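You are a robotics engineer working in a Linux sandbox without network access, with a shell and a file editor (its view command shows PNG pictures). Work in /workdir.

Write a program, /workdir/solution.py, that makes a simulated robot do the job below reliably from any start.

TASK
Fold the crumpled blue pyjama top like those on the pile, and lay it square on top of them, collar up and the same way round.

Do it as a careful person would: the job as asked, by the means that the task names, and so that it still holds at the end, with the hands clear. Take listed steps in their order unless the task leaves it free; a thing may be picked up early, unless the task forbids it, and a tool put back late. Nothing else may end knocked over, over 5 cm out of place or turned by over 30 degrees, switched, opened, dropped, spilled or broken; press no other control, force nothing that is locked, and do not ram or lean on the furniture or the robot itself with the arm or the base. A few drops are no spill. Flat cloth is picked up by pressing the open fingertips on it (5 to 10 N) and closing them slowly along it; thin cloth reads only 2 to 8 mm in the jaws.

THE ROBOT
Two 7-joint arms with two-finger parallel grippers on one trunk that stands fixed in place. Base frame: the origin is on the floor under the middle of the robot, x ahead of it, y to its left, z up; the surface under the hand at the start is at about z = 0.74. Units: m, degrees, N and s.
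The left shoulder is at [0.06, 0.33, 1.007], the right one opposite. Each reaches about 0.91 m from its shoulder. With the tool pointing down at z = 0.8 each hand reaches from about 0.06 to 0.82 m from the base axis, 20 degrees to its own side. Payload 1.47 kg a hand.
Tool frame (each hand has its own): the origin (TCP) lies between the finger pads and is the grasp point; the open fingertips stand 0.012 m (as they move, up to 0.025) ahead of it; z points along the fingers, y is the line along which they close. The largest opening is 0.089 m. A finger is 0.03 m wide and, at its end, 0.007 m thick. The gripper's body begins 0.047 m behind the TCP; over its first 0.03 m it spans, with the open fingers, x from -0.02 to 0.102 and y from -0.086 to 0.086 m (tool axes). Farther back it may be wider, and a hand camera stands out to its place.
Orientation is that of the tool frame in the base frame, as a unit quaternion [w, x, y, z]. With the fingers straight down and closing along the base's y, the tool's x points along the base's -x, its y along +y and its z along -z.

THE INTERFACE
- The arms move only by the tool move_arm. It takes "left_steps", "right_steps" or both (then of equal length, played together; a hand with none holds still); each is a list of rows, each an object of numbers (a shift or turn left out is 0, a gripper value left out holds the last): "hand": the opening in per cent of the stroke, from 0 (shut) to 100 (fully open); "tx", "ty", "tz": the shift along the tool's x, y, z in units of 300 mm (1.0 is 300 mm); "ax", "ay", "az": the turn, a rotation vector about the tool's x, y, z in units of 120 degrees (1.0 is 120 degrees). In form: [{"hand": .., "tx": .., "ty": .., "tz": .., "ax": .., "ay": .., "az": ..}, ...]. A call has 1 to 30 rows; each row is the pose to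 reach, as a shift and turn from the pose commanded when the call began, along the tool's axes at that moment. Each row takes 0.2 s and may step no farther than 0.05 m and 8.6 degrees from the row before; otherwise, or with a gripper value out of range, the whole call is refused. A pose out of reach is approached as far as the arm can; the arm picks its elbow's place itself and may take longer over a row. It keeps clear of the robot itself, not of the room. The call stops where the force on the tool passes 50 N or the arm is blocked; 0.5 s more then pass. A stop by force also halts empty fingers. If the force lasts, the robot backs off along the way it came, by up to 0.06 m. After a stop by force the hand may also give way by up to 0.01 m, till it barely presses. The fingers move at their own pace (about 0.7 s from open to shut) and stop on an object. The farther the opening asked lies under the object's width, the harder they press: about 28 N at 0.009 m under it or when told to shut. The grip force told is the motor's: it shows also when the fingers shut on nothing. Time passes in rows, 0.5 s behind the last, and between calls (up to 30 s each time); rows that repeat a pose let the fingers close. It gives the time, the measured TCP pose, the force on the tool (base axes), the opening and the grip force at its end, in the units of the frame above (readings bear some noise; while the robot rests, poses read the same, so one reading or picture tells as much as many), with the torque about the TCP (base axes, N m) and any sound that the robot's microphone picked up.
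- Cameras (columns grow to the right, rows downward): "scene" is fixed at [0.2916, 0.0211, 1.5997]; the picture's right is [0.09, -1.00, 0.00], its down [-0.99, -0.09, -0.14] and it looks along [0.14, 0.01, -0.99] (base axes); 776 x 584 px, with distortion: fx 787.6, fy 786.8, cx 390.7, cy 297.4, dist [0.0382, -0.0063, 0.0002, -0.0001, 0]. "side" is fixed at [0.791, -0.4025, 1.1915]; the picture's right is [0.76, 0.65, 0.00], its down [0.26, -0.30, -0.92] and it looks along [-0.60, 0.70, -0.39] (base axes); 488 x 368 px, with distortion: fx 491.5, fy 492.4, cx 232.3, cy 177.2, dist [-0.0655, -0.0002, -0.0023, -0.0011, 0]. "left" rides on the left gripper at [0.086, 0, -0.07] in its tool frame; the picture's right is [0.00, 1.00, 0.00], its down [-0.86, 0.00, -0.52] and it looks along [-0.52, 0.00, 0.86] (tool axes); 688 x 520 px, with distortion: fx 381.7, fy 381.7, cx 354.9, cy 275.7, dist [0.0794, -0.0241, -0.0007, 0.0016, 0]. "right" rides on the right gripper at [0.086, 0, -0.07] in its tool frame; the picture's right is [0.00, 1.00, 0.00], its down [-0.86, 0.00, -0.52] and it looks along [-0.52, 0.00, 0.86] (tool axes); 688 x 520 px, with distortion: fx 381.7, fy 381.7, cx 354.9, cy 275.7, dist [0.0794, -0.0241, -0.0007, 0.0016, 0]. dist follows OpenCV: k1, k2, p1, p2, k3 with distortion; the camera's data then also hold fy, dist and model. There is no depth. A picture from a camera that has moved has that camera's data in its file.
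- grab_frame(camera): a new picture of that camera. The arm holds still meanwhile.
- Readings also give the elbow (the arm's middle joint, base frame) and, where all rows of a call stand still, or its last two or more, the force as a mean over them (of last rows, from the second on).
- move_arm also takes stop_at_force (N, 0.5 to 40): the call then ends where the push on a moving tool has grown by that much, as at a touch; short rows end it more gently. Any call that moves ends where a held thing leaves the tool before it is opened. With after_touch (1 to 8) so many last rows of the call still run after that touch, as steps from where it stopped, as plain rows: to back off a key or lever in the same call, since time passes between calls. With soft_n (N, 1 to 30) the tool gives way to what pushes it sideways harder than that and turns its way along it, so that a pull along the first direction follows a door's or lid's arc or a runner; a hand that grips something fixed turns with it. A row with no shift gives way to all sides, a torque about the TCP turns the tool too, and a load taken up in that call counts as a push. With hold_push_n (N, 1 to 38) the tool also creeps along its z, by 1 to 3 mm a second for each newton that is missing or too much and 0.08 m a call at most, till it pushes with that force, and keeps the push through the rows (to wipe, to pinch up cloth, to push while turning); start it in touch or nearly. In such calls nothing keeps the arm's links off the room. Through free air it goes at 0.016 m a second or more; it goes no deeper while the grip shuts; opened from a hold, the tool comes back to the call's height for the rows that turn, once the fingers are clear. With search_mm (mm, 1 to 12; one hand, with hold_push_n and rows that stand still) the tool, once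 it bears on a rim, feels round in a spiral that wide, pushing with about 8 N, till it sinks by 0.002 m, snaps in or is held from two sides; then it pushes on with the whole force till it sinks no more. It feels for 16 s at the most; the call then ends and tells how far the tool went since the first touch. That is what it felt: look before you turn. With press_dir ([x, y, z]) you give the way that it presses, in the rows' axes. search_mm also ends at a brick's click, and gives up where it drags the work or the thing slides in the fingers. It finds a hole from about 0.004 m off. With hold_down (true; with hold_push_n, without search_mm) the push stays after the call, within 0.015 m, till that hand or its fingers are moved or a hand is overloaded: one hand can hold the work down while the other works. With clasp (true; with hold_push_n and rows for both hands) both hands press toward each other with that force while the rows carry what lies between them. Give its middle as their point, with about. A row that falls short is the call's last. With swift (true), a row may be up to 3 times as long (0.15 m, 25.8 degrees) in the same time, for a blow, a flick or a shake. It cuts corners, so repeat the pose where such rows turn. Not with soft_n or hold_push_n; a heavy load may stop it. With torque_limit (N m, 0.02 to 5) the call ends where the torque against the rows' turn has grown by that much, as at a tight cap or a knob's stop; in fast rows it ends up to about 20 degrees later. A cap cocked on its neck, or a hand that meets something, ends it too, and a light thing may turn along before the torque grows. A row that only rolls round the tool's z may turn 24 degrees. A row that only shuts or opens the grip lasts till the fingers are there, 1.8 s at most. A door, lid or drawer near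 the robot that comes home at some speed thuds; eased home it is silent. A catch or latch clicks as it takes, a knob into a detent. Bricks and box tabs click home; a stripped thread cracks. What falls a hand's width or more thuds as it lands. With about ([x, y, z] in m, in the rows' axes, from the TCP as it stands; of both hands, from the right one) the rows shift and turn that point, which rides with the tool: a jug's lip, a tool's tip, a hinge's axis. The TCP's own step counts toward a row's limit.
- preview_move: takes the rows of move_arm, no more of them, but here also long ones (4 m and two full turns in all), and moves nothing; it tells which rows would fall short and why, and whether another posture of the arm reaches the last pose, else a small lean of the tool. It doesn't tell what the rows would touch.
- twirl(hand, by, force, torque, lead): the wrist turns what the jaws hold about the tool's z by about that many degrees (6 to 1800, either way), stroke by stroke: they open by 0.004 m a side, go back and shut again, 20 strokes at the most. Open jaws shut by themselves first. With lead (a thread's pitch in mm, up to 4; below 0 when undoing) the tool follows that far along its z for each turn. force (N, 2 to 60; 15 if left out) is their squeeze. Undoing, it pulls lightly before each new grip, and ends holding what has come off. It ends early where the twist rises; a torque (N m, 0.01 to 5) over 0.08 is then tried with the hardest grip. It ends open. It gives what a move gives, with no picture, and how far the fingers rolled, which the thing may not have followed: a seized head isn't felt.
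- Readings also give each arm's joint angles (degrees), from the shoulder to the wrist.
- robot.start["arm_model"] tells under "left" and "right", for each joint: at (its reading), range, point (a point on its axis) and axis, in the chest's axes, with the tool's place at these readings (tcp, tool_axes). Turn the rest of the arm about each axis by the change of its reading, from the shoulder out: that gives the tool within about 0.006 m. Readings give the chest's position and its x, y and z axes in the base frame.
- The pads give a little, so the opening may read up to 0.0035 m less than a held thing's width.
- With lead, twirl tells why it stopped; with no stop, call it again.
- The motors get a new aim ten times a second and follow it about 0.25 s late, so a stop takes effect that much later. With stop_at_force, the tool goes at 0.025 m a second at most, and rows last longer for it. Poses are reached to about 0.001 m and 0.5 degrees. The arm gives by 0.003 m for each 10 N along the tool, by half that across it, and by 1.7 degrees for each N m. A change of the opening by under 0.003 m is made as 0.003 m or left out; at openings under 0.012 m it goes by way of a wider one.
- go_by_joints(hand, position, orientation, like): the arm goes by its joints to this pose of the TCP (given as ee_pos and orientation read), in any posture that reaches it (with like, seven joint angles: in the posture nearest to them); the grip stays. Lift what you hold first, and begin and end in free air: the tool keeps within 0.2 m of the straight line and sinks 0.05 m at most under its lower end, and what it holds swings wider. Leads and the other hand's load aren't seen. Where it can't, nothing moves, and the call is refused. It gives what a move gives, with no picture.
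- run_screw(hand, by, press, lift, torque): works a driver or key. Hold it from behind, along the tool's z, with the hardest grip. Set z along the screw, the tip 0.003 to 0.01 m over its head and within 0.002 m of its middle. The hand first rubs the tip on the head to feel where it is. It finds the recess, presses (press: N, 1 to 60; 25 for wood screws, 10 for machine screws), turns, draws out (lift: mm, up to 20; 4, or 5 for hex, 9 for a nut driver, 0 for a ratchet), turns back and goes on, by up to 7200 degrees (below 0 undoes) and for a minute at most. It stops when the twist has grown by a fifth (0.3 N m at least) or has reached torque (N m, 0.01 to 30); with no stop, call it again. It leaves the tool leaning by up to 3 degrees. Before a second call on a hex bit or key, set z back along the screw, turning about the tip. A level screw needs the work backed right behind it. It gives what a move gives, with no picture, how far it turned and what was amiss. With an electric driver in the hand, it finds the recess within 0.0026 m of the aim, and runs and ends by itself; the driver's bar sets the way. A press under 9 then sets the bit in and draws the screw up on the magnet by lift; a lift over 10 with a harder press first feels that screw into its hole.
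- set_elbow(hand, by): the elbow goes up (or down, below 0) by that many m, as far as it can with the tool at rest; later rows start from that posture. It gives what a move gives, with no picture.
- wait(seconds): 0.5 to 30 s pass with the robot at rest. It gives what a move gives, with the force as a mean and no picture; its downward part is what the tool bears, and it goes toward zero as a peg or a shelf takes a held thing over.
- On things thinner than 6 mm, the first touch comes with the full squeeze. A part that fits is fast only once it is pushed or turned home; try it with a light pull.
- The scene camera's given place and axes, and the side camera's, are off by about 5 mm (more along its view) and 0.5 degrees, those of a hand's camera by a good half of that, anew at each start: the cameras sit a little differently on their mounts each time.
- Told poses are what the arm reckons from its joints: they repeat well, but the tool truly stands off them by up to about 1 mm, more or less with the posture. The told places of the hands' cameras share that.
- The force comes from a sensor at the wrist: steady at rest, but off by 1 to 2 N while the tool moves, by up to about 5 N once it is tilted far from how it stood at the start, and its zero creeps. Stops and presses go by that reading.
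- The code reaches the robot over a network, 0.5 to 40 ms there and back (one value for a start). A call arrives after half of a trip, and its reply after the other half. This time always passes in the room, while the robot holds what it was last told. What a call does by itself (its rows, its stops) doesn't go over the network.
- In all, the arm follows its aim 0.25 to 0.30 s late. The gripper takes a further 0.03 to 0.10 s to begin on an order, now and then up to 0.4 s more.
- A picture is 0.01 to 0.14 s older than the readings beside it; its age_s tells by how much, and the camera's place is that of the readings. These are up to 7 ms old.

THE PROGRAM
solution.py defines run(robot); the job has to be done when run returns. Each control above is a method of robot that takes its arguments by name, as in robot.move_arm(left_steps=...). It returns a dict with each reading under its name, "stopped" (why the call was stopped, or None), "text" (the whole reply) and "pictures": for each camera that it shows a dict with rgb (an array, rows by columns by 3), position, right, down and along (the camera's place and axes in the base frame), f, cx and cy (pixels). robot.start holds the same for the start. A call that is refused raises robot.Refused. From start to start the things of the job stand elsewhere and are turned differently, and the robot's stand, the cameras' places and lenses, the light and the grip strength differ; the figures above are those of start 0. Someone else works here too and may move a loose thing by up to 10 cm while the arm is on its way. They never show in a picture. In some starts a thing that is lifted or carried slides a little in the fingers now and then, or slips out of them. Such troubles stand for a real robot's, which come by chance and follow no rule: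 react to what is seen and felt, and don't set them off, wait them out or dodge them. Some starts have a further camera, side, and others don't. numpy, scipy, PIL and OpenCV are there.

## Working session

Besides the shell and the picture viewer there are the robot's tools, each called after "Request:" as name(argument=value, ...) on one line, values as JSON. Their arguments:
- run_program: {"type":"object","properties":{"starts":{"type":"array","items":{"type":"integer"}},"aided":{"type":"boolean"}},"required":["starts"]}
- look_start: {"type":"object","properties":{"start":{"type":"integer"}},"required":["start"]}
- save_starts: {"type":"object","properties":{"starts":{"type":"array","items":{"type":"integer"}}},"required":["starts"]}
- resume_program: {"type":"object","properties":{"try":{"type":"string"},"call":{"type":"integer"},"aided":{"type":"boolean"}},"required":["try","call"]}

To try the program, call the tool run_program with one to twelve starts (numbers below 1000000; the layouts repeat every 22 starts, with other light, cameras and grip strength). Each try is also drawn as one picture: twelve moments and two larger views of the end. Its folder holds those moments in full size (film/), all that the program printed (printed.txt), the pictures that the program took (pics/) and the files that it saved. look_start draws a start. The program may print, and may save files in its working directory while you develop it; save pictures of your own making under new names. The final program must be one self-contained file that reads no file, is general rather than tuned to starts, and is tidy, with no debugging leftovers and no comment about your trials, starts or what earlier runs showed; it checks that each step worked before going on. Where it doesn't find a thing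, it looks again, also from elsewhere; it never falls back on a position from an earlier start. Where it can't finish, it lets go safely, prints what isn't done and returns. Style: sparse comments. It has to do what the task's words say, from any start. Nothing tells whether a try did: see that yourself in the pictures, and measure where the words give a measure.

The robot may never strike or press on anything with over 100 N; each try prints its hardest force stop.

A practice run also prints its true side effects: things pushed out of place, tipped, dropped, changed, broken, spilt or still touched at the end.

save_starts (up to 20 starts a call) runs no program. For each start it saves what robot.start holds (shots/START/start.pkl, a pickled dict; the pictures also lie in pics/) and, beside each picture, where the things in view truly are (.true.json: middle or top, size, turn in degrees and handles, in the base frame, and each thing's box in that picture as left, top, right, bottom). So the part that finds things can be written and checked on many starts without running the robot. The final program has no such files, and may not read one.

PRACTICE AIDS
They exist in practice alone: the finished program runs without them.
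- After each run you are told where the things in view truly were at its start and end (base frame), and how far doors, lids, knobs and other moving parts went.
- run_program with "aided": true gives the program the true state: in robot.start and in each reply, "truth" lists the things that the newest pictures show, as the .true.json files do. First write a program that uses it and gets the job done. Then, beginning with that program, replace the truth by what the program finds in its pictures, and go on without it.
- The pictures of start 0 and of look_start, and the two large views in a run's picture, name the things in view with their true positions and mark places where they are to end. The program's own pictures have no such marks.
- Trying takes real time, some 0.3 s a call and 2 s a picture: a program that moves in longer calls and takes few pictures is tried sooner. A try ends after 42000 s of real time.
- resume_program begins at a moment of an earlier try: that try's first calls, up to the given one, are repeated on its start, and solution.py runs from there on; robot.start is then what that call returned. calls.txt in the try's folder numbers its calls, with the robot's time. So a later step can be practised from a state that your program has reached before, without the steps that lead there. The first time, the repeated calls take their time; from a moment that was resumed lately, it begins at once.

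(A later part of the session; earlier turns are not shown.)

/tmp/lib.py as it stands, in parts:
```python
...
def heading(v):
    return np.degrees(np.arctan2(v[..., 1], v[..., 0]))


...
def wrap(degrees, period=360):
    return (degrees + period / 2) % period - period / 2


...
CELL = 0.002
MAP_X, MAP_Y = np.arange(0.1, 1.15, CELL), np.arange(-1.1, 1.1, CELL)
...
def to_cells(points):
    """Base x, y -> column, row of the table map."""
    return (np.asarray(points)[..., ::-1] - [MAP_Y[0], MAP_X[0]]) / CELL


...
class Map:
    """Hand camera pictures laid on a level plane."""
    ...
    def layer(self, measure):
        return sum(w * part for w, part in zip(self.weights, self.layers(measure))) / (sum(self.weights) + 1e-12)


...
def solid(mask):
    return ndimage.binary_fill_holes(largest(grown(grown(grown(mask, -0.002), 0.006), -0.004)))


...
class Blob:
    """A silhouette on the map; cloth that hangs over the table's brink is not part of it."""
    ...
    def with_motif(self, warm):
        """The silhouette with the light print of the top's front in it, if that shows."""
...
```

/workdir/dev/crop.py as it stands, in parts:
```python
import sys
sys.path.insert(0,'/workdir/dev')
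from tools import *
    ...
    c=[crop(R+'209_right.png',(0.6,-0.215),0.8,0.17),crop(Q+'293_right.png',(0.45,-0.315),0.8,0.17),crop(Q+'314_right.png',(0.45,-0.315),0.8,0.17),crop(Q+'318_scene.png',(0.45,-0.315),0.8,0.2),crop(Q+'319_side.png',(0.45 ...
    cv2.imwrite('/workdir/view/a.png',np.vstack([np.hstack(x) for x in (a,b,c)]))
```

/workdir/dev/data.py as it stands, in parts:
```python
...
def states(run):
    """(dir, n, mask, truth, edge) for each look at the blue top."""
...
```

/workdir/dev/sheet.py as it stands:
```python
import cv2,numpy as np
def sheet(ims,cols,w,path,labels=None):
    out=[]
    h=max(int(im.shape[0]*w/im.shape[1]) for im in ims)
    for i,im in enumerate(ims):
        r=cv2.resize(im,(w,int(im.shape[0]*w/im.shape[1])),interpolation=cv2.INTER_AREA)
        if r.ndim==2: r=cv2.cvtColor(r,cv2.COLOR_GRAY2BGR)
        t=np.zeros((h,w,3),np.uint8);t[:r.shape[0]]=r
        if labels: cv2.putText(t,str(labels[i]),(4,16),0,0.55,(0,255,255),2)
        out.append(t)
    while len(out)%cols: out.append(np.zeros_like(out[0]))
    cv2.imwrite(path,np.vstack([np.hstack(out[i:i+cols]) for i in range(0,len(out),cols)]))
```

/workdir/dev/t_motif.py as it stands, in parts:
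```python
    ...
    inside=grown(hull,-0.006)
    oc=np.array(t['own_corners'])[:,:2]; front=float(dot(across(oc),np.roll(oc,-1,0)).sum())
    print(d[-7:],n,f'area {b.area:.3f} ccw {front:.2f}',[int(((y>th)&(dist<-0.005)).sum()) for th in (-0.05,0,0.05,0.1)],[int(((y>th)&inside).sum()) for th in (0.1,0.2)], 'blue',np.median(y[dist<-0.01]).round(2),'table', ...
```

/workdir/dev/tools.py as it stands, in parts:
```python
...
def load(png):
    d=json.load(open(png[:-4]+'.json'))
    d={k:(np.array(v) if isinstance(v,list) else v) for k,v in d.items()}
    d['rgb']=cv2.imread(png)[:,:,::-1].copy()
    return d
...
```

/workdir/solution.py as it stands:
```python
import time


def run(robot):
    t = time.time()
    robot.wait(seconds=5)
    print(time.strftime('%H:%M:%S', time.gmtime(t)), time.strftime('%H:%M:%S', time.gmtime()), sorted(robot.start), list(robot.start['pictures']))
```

Request:
resume_program(try="008_start29", call=3, aided=true)

```text
start 29: the program ran to its end; ended at 14 s after 1 calls; force stops 0; side effects: none; picture: runs/010_start29/film.png
truly, at the start (base frame, m): blue pyjama top middle [0.622, 0.176, 0.766], its own corners (two of the hem, then the upper outer ends) [[0.636, 0.163, 0.741], [0.628, 0.229, 0.741], [0.621, 0.271, 0.745], [0.654, 0.082, 0.741]], the middle of its top edge [0.667, 0.282, 0.741], 24% lying open; folded green pyjama top middle [0.601, -0.215, 0.771], turned -89.0 degrees; folded yellow pyjama top middle [0.6, -0.224, 0.75], turned -91.0 degrees
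truly, at the end (base frame, m): blue pyjama top middle [0.622, 0.176, 0.766], its own corners (two of the hem, then the upper outer ends) [[0.636, 0.163, 0.741], [0.628, 0.229, 0.741], [0.621, 0.271, 0.745], [0.654, 0.082, 0.741]], the middle of its top edge [0.667, 0.282, 0.741], 24% lying open
21:39:27 21:39:41 ['arm_model', 'chest axes', 'chest position', "left joints allow a turn about the tool's z of", 'left_ee_pos', 'left_elbow', 'left_finger_force', 'left_finger_gap', 'left_ft_force', 'left_joint angles', 'left_orientation', 'left_wrist_torque', 'pictures', "right joints allow a turn about the tool's z of", 'right_ee_pos', 'right_elbow', 'right_finger_force', 'right_finger_gap', 'right_ft_force', 'right_joint angles', 'right_orientation', 'right_wrist_torque', 'stopped', 'text', 'time_s', 'truth'] []
```

```bash
cd /workdir; cp /tmp/solution_008.py solution.py; cat dev/data.py; cat build.sh; grep -n "closing\|def corner_spot" -A0 src_007/g_job.py src_006/g_job.py; sed -n '/def corner_spot/,/return/p' src_007/g_job.py src_006/g_job.py
```

```text
import re, glob, ast, numpy as np
def states(run):
    """(dir, n, mask, truth, edge) for each look at the blue top."""
    out = []
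    for d in sorted(glob.glob(f'/workdir/runs/{run}')):
        lines = open(d + '/log.txt').read().split('\n')
        n, edge = 0, None
        for i, l in enumerate(lines):
            if l.startswith(('FOUND', 'ACT', 'SURVEY')):
                n += 1
            if l.startswith('SURVEY'):
                edge = float(l.split()[2])
            if l.startswith('FOUND blue') and edge:
                t = ast.literal_eval(lines[i + 1][9:]) if lines[i + 1].startswith('   truth') else None
                out.append((d, n, np.load(f'{d}/m{n:02d}.npz')['mask'], t, edge))
    return out
#!/bin/bash
# build.sh OUT [extra dev files]
out=$1; shift
cat /workdir/src/[a-z]_*.py "$@" > $out
src_007/g_job.py:13:def spot_inside(blob, tip, inward, closing=None, inset=TIP_INSET, **more):
--
src_007/g_job.py:18:    return Spot(points[np.argmax(good)], inward, inward if closing is None else closing, **more)
--
src_007/g_job.py:66:    def corner_spot(self, fit, name):
--
src_006/g_job.py:62:            spot.closing = unit(across(spots[0].point - spots[1].point))
    def corner_spot(self, fit, name):
        """The spot at a named corner, and the point of the pattern that is then held."""
        corner, inward = CORNERS[name]
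        guess = fit.place(corner)
        way_in = unit(fit.place(corner + 0.03 * inward) - guess)
        tip = fit.blob.corner(guess, way_in)
        if abs(fit.crease_distance(corner)) < 0.04:
            spot = spot_inside(fit.blob, tip, fit.blob.inward(tip))
        else:
            lengthwise = unit(fit.place(corner + [0, 0.02]) - guess)
            spot = spot_inside(fit.blob, tip, way_in, lengthwise if name[0] == 'hem' else None)
        return spot, corner + inward * np.clip((spot.point - guess) @ way_in, TIP_INSET, 0.05) + 0.012 * inward
```

```bash
cd /workdir; ./build.sh /tmp/lib.py; cat > /tmp/hemhist.py <<'E'
import sys, glob, re, cv2, numpy as np
sys.path.insert(0,'/tmp'); sys.path.insert(0,'/workdir/dev')
from lib import *
from data import states
rows=[]
S=states('00[4567]_start*')
for (d,n,m,t,e),(d2,n2,m2,t2,e2) in zip(S,S[1:]):
    if d!=d2: continue
    try: L=open(d+'/log.txt').read().split('\n')
    except: continue
    k=0;act=None
    for l in L:
        if l.startswith(('FOUND','ACT','SURVEY')):
            k+=1
            if k==n+1 and l.startswith('ACT'): act=l
    if not act or t is None: continue
    ps=re.findall(r"'(left|right)': (\[[^\]]*\])",act)
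    if len(ps)<4: continue
    P=np.array([eval(p[1]) for p in ps[:2]])
    hem=np.array(t['own_corners'])[:2,:2]
    dd=np.linalg.norm(P[:,None,:2]-hem[None],axis=2)
    if min(dd[0,0]+dd[1,1],dd[0,1]+dd[1,0])<0.11 and np.linalg.norm(hem[0]-hem[1])>0.22:
        ang=wrap(P[:,3]-heading(hem[0]-hem[1]),180)
        print(d[-12:],n,n2,ang.round(),act[:30])
        a=cv2.imread(glob.glob(f'{d}/m{n+1:02d}_*.png')[0])[30:430,20:440];b=cv2.imread(glob.glob(f'{d}/m{n2:02d}_*.png')[0])[30:430,20:440]
        im=np.hstack([a,b]);cv2.putText(im,f'{d[-12:]} {n} {ang.round()}',(3,16),0,0.6,(255,255,255),2);rows.append(im)
while len(rows)%3: rows.append(rows[0]*0)
cv2.imwrite('view/a.png',cv2.resize(np.vstack([np.hstack(rows[i:i+3]) for i in range(0,len(rows),3)]),None,fx=0.8,fy=0.8))
E
python /tmp/hemhist.py
```

```text
Traceback (most recent call last):
  File "/tmp/hemhist.py", line 6, in <module>
    S=states('00[4567]_start*')
  File "/workdir/dev/data.py", line 6, in states
    lines = open(d + '/log.txt').read().split('\n')
            ~~~~^^^^^^^^^^^^^^^^
FileNotFoundError: [Errno 2] No such file or directory: '/workdir/runs/004_start0/log.txt'
```

```bash
cd /workdir; sed -i "s/00\[4567\]_start/00[567]_start/" /tmp/hemhist.py; python /tmp/hemhist.py
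```

```text
/006_start17 9 11 [-14. -14.] ACT cost 11.3 flip True {'left
s/006_start8 11 13 [6. 6.] ACT cost 5.6 flip False {'left
/007_start17 9 11 [ 15. -15.] ACT cost 18.6  {'left': [0.48,
```

View /workdir/view/a.png

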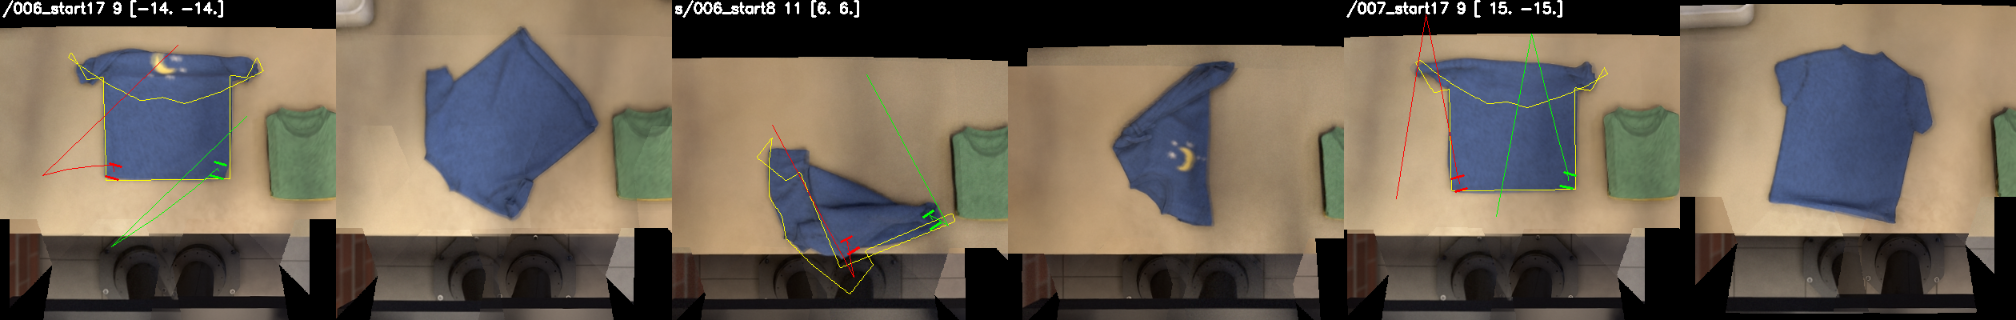

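```bash
cd /workdir; cat > /tmp/mot.py <<'E'
import sys, glob, cv2, numpy as np
sys.path.insert(0,'/tmp'); sys.path.insert(0,'/workdir/dev')
from lib import *
from tools import load
d='runs/008_start36'
L=sorted(glob.glob(d+'/pics/*_left.png'))[3:]
out=[]
for i in (2,6,13):
    f=L[i]; n=int(f.split('/')[-1][:3]); g=f'{d}/pics/{n+1:03d}_right.png'
    pics=[load(f),load(g)]
    view=Map(pics,0.746)
    mask=solid((view.layer(blueness)>0.5)&(MAP_X>0.397)[:,None]); blob=Blob(mask,0.397)
    warm=np.where(view.seen, view.layer(warmth), -1)
    inside=blob.distance<-0.005
    light=warm>np.median(warm[inside])+0.13
    print(f,np.median(warm[inside]),(light&inside).sum()*CELL**2, blob.with_motif(warm).motif)
    im=np.dstack([view.layer(lambda c: c[..., k].astype(np.float32)) for k in (2, 1, 0)]).astype(np.uint8)
    im2=im.copy(); im2[light&inside]=(0,0,255)
    cv2.polylines(im2,[np.int32(to_cells(blob.outline))],True,(0,255,255))
    out.append(np.vstack([im[120:420,500:820][::-1,::-1],im2[120:420,500:820][::-1,::-1]]))
cv2.imwrite('view/a.png',cv2.resize(np.hstack(out),None,fx=1.6,fy=1.6))
E
python /tmp/mot.py
```

```text
runs/008_start36/pics/070_left.png -0.19793068830060107 0.000328 [0.762 0.183]
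runs/008_start36/pics/135_left.png -0.19804411549600473 0.0029159999999999998 [0.57  0.244]
runs/008_start36/pics/276_left.png -0.19692295757098874 0.0028239999999999997 [0.57  0.254]
```

View /workdir/view/a.png

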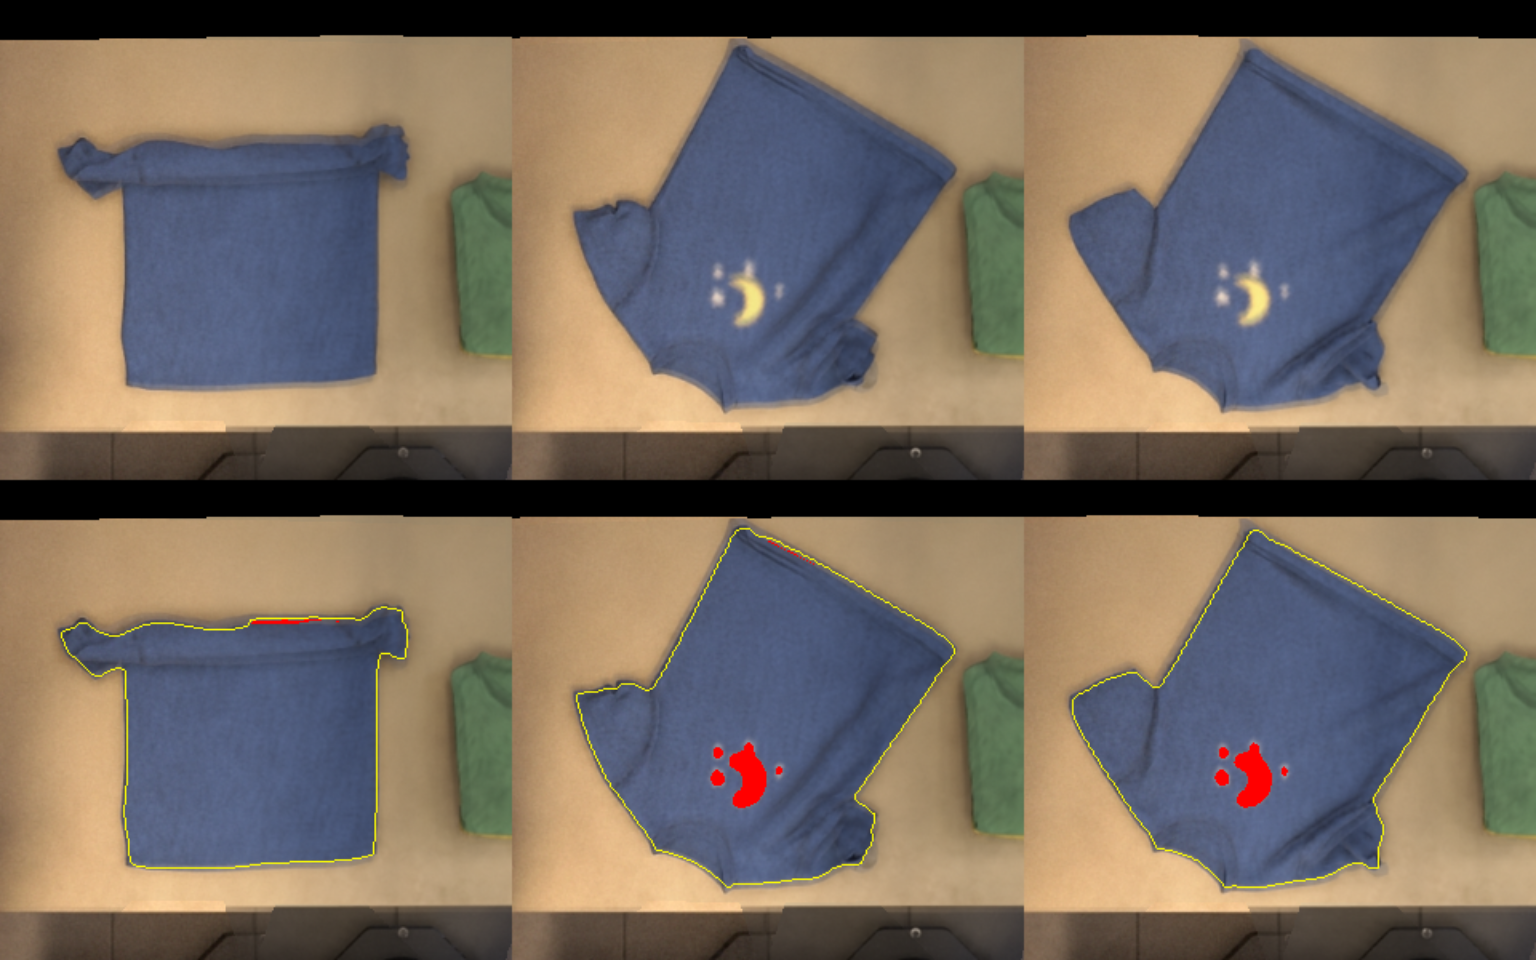

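```bash
cd /workdir; awk '/^ACT/{n++} n>=3&&n<=4' runs/008_start23/log.txt | cut -c1-215 | grep -v 'hold\|FIT'; cat dev/t_lay.py
```

```text
ACT cost 20.8  {'left': [0.45, 0.4, 0.75, 91.49, 0.0, 0.0], 'right': [0.45, 0.14, 0.75, 91.49, 0.0, 0.0]} -> {'left': [0.79, 0.29, 0.75, 60.41, 8.46, 12.91], 'right': [0.67, 0.07, 0.76, 60.41, -7.15, 27.32]} {}
   #60 103.7s r1195 move13 L [0.447, 0.404, 0.877] F[-0.1, 0.2, 0.3] g34.0 q[10, -7, -21, 140, -3, 46, 83] R [0.454, 0.142, 0.877] F[-0.3, -0.1, -0.2] g33.7 q[20, 39, 40, 85, -26, 64, -25] 
   #61 104.9s r1199 set_0 R [0.454, 0.142, 0.878] F[-0.4, 0.0, 0.1] g33.7 q[36, 33, 17, 86, -10, 61, -34] 
       ['right hand out of reach, approached as far as the arm can: row 1']
   #62 105.8s r1202 move2 L [0.447, 0.403, 0.828] F[-0.2, 0.1, 0.5] g34.0 q[10, 0, -21, 143, 0, 37, 81] R [0.454, 0.141, 0.827] F[0.1, 0.0, 0.2] g33.7 q[36, 37, 16, 89, -12, 55, -34] 
   #63 107.0s r1216 move3 L [0.447, 0.404, 0.768] F[-0.2, 0.1, 2.9] g34.0 q[9, 9, -19, 144, 7, 26, 75] R [0.455, 0.143, 0.768] F[-0.7, -0.5, 2.7] g34.0 q[37, 43, 15, 90, -14, 48, -32] 
   #64 107.8s r1233 move1 L [0.447, 0.404, 0.767] F[-0.4, 0.0, 4.6] g34.0 q[9, 9, -19, 144, 7, 26, 75] R [0.455, 0.143, 0.768] F[-0.4, -0.5, 3.7] g34.0 q[37, 43, 15, 90, -14, 48, -32] 
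   #65 108.5s r1258 move1 L [0.447, 0.404, 0.767] F[-1.8, 0.0, 7.7] g34.3 q[9, 9, -19, 144, 7, 26, 75] R [0.455, 0.143, 0.768] F[-0.8, -0.4, 6.1] g34.0 q[37, 43, 15, 90, -14, 47, -32] 
   #66 110.1s r1320 move5 L [0.463, 0.404, 0.768] F[-1.8, 0.3, 5.8] g6.0 q[9, 12, -19, 141, 8, 27, 75] R [0.47, 0.143, 0.768] F[-1.3, 0.1, 4.0] g5.3 q[37, 44, 15, 87, -14, 49, -34] 
   #67 113.5s r1423 move14 L [0.39, 0.512, 1.187] F[0.0, -0.1, 0.1] g3.6 q[12, -34, -25, 113, -19, 82, 48] R [0.269, 0.293, 1.186] F[0.2, 0.2, -0.3] g4.8 q[58, 26, 21, 53, -12, 79, 16] 
   #68 114.4s r1447 move1 L [0.398, 0.524, 1.187] F[-0.5, -0.8, 0.3] g3.6 q[12, -33, -27, 111, -19, 81, 47] R [0.262, 0.282, 1.186] F[0.5, 0.9, -0.5] g4.8 q[56, 22, 22, 60, -10, 76, 16] 
PICS hang 70
   #71 118.7s r1555 move14 L [0.796, 0.291, 0.778] F[-0.5, -0.3, 1.0] g3.6 q[15, 64, -17, 53, 2, 55, 67] R [0.666, 0.049, 0.781] F[-0.1, 0.6, -0.3] g4.4 q[15, 61, 15, 59, 17, 57, -46] 
PICS before release 73
   #74 120.7s r1587 move6 L [0.841, 0.262, 0.875] F[0.1, 0.2, 0.0] g23.6 q[17, 58, -19, 53, 1, 48, 70] R [0.715, 0.017, 0.879] F[0.3, 0.7, -1.3] g23.6 q[11, 56, 16, 54, 17, 61, -47] 
   #75 124.7s r1595 move13 L [0.41, 0.432, 1.236] F[-0.1, 0.4, 0.4] g88.7 q[20, -44, -22, 116, -15, 74, 0] R [0.41, 0.069, 1.235] F[-0.2, 0.4, -0.3] g88.7 q[44, 1, 15, 80, -26, 83, 60] 
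FOUND blue top pics 2 z 0.746 area 0.1303 centre [0.585, 0.284] long [0.496]
READY False misses 0 corners [0.027, 0.005, 0.017, 0.025] neck 0.004 hem 0.023 strain 7.8
ACT cost 32.9  {'left': [0.62, 0.51, 0.75, -24.93, 0.0, -0.0], 'right': [0.4, 0.17, 0.75, -26.99, 0.0, 0.0]} -> {'left': [0.74, 0.49, 0.75, -2.97, -4.69, 10.91], 'right': [0.67, 0.11, 0.76, -5.03, -2.82, 24.58]} {}
   #78 132.3s r1617 move10 L [0.616, 0.513, 0.878] F[-0.2, 0.3, -0.1] g34.0 q[17, 34, -44, 95, 26, 61, -59] R [0.397, 0.17, 0.879] F[-0.4, -0.2, -0.2] g34.0 q[46, 30, 12, 90, -7, 59, 87] 
   #79 133.5s r1620 set_0 L [0.615, 0.513, 0.879] F[-0.1, 0.6, 0.4] g34.0 q[0, 28, -21, 95, 11, 58, -50] 
       ['left hand out of reach, approached as far as the arm can: row 1']
   #80 135.3s r1624 move2 L [0.619, 0.514, 0.826] F[0.1, 0.4, 0.6] g34.0 q[-1, 33, -19, 97, 13, 51, -51] R [0.4, 0.17, 0.827] F[-0.3, 0.4, -0.4] g34.0 q[46, 35, 11, 92, -7, 53, 87] 
   #81 137.2s r1650 move3 L [0.618, 0.511, 0.768] F[0.2, 0.7, 2.0] g34.0 q[-3, 38, -17, 99, 15, 44, -52] R [0.401, 0.17, 0.768] F[0.1, 0.0, 1.2] g34.0 q[47, 40, 10, 93, -9, 46, 88] 
   #82 138.0s r1665 move1 L [0.618, 0.511, 0.768] F[-1.1, 0.3, 5.1] g34.0 q[-3, 38, -17, 99, 15, 44, -52] R [0.401, 0.17, 0.768] F[-0.7, -0.6, 4.4] g34.0 q[47, 40, 10, 93, -9, 46, 88] 
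   #83 138.8s r1682 move1 L [0.618, 0.512, 0.767] F[-2.0, -0.1, 7.1] g34.0 q[-3, 38, -17, 99, 15, 44, -52] R [0.402, 0.171, 0.768] F[-0.9, -1.2, 5.3] g34.0 q[47, 40, 10, 93, -9, 46, 88] 
   #84 140.3s r1787 move5 L [0.611, 0.497, 0.768] F[0.6, 1.3, 3.8] g2.7 q[-1, 36, -17, 102, 14, 43, -51] R [0.409, 0.185, 0.768] F[-0.9, -1.1, 4.1] g4.1 q[48, 43, 9, 88, -9, 48, 88] 
   #85 143.4s r1924 move12 L [0.352, 0.541, 1.112] F[0.1, -0.1, 0.0] g2.7 q[-2, -30, -24, 119, -13, 83, -26] R [0.292, 0.184, 1.109] F[-0.5, 0.5, -0.2] g4.1 q[50, 14, 18, 78, -4, 83, 73] 
   #86 144.2s r1952 move1 L [0.354, 0.554, 1.112] F[-0.3, 0.0, 0.0] g2.7 q[-2, -28, -25, 118, -13, 82, -27] R [0.29, 0.17, 1.109] F[-0.1, 0.3, -0.4] g4.1 q[49, 10, 18, 82, -3, 81, 72] 
   #87 145.0s r1979 move1 L [0.357, 0.567, 1.112] F[-0.2, -0.5, 0.0] g2.7 q[-2, -26, -27, 116, -12, 82, -29] R [0.288, 0.156, 1.11] F[0.0, 1.1, -0.1] g4.1 q[48, 7, 18, 85, -2, 81, 71] 
PICS hang 89
   #90 148.8s r2137 move12 L [0.741, 0.497, 0.781] F[-0.3, -0.2, 0.6] g2.7 q[-2, 64, -17, 51, 4, 67, -14] R [0.664, 0.084, 0.782] F[0.0, 0.7, 0.2] g4.1 q[21, 61, 13, 59, 14, 51, 23] 
PICS before release 92
   #93 151.7s r2199 move6 L [0.793, 0.486, 0.879] F[-0.1, 0.4, 0.6] g22.8 q[0, 55, -18, 55, 3, 57, -12] R [0.719, 0.071, 0.88] F[-0.5, -0.1, 0.1] g22.8 q[18, 56, 15, 55, 15, 51, 21] 
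   #94 155.2s r2208 move11 L [0.472, 0.435, 1.236] F[-0.2, 0.3, 0.7] g88.4 q[10, -30, -19, 110, -5, 68, -8] R [0.47, 0.068, 1.236] F[-0.4, -0.1, 0.1] g88.7 q[45, 8, 9, 71, -25, 82, 54] 
FOUND blue top pics 2 z 0.746 area 0.1000 centre [0.589, 0.316] long [0.483]
import sys,re,glob,ast
sys.path.insert(0,'/tmp')
from lib import *
for d in sorted(glob.glob('/workdir/runs/'+sys.argv[1])):
    lines=open(d+'/log.txt').read().split('\n')
    n=0; print(d); moves=[]; act=None
    for l in lines:
        if l.startswith(('FOUND','ACT','SURVEY')): n+=1
        if l.startswith('FLAT'): break
        if l.startswith('   hold'): print('       ',l.strip())
        if l.startswith('ACT'):
            m=re.match(r'ACT cost (\S+) (\w*) (\{.*?\}) -> (\{.*?\})',l); act=(n,m[2],ast.literal_eval(m[3]),ast.literal_eval(m[4])); moves=[]
        if l.startswith('   #') and ' move' in l: moves.append(l)
        if l.startswith('PICS hang'): hang=moves[-1]
        if l.startswith('PICS before release'): low=moves[-1]; k=len(moves)
        if l.startswith('FOUND blue') and act and len(act[2])==2:
            def parse(s): return {h:(np.array(eval(p)),np.array(eval(f)),float(g)) for h,p,f,g in re.findall(r'([LR]) (\[.*?\]) F(\[.*?\]) g(\S+)',s)}
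            a,b,c=parse(hang),parse(low),parse(moves[k])
            drag=unit(across(b['L'][0][:2]-b['R'][0][:2])); drag*=np.sign(drag@(b['L'][0]-a['L'][0])[:2])
            out=[]
            for h in HANDS:
                e=np.array(act[3][h]); p=np.array(act[2][h]); H=h[0].upper()
                out.append(f"{H} pitch{way(p[3])@p[4:]:.0f} jaw-drag{wrap(e[3]+90-heading(drag),180):.0f} back{-e[4:]@drag:.0f} side{e[4:]@across(drag):.0f} g{b[H][2]} on{(c[H][0]-b[H][0])[:2]@drag*1000:.0f}")
            print(f'  m{act[0]} {act[1]} drag {heading(drag):.0f} span {length(a["L"][0]-a["R"][0]):.3f}->{length(b["L"][0]-b["R"][0]):.3f} pull {(a["R"][1]-a["L"][1])@unit(a["L"][0]-a["R"][0])/2:.1f}', ' | '.join(out))
            act=None
        if l.startswith('READY'): print('    ',l)
```

```bash
cd /workdir; cut -c1-260 runs/008_start31/log.txt; cat dev/runmock.py; ls mock; wc -l mock/*.py
```

```text
   #1 4.5s r12 go_b0 L [0.528, -0.053, 1.234] F[0.4, -0.6, -2.9] g88.7 q[59, 11, -13, 70, -22, 74, 48] 
   #2 8.3s r24 go_b0 R [0.528, -0.452, 1.234] F[-0.1, 0.2, -0.6] g88.7 q[-18, -19, 0, 105, 12, 62, -21] 
   #3 9.3s r28 move1 L [0.528, -0.053, 1.234] F[0.5, -0.5, -2.8] g88.7 q[59, 11, -13, 70, -22, 74, 48] R [0.527, -0.453, 1.234] F[-0.2, 0.2, -1.0] g88.7 q[-18, -20, 0, 106, 11, 61, -21] 
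   #6 10.9s r35 move5 L [0.355, -0.053, 1.258] F[0.2, -0.4, -0.3] g88.7 q[62, 9, -7, 56, -6, 108, 53] R [0.355, -0.452, 1.258] F[-0.2, 0.3, -0.3] g88.7 q[-20, -26, -3, 94, 2, 103, -22] 
FOUND blue top pics 4 z 0.750 area 0.0331 centre [0.632, -0.292] long [0.264]
FOUND pile pics 4 z 0.780 area 0.0357 centre [0.598, -0.663] long [0.249]
   #9 15.4s r52 move10 L [0.383, 0.242, 1.2] F[0.6, 0.0, -0.9] g88.7 q[50, -32, -19, 107, -15, 95, 29] STOP stopped in row 9 (left hand): the arm was blocked (forearm on something outside); the commanded pose is now the measured one
       ['the left forearm leant on something, up to 25 N']
SET DOWN <run_path>.Trouble: stopped in row 9 (left hand): the arm was blocked (forearm on something outside); the commanded pose is now the measured one
END 15.4 None
import sys,os,shutil,time,glob
sys.path.insert(0,'/workdir/dev')
os.environ['OMP_NUM_THREADS']='1';os.environ['OPENBLAS_NUM_THREADS']='1'
from mock import *
from sheet import sheet
cv2.setNumThreads(1)
src=open(sys.argv[1]).read()
for k in map(int,sys.argv[2].split(',')):
    d=f'/workdir/mock/{k}'; shutil.rmtree(d,ignore_errors=True); os.makedirs(d)
    g={}; exec(compile(src,sys.argv[1],'exec'),g); g['_LAST']['dir']=d
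    m=Mock(k,int(sys.argv[3]) if len(sys.argv)>3 else 0); t=time.time(); g['run'](m)
    log=open(d+'/log.txt').read()
    print(k,f'real {time.time()-t:.0f} sim {m.t:.0f} awake {m.awake:.0f} acts',log.count('ACT'),'downs',log.count('SET DOWN'),'ikwarn',len(m.warn),m.warn[:1],flush=True)
    fs=sorted(glob.glob(d+'/m*act.png'))+sorted(glob.glob(d+'/m*blue.png'))[-1:]
    if fs: sheet([cv2.imread(f) for f in fs],6,320,d+'/sheet.png',[os.path.basename(f) for f in fs])
0
1
10
11
12
13
14
15
16
17
18
19
2
20
21
3
4
5
7
8
9wc: 'mock/*.py': No such file or directory
```

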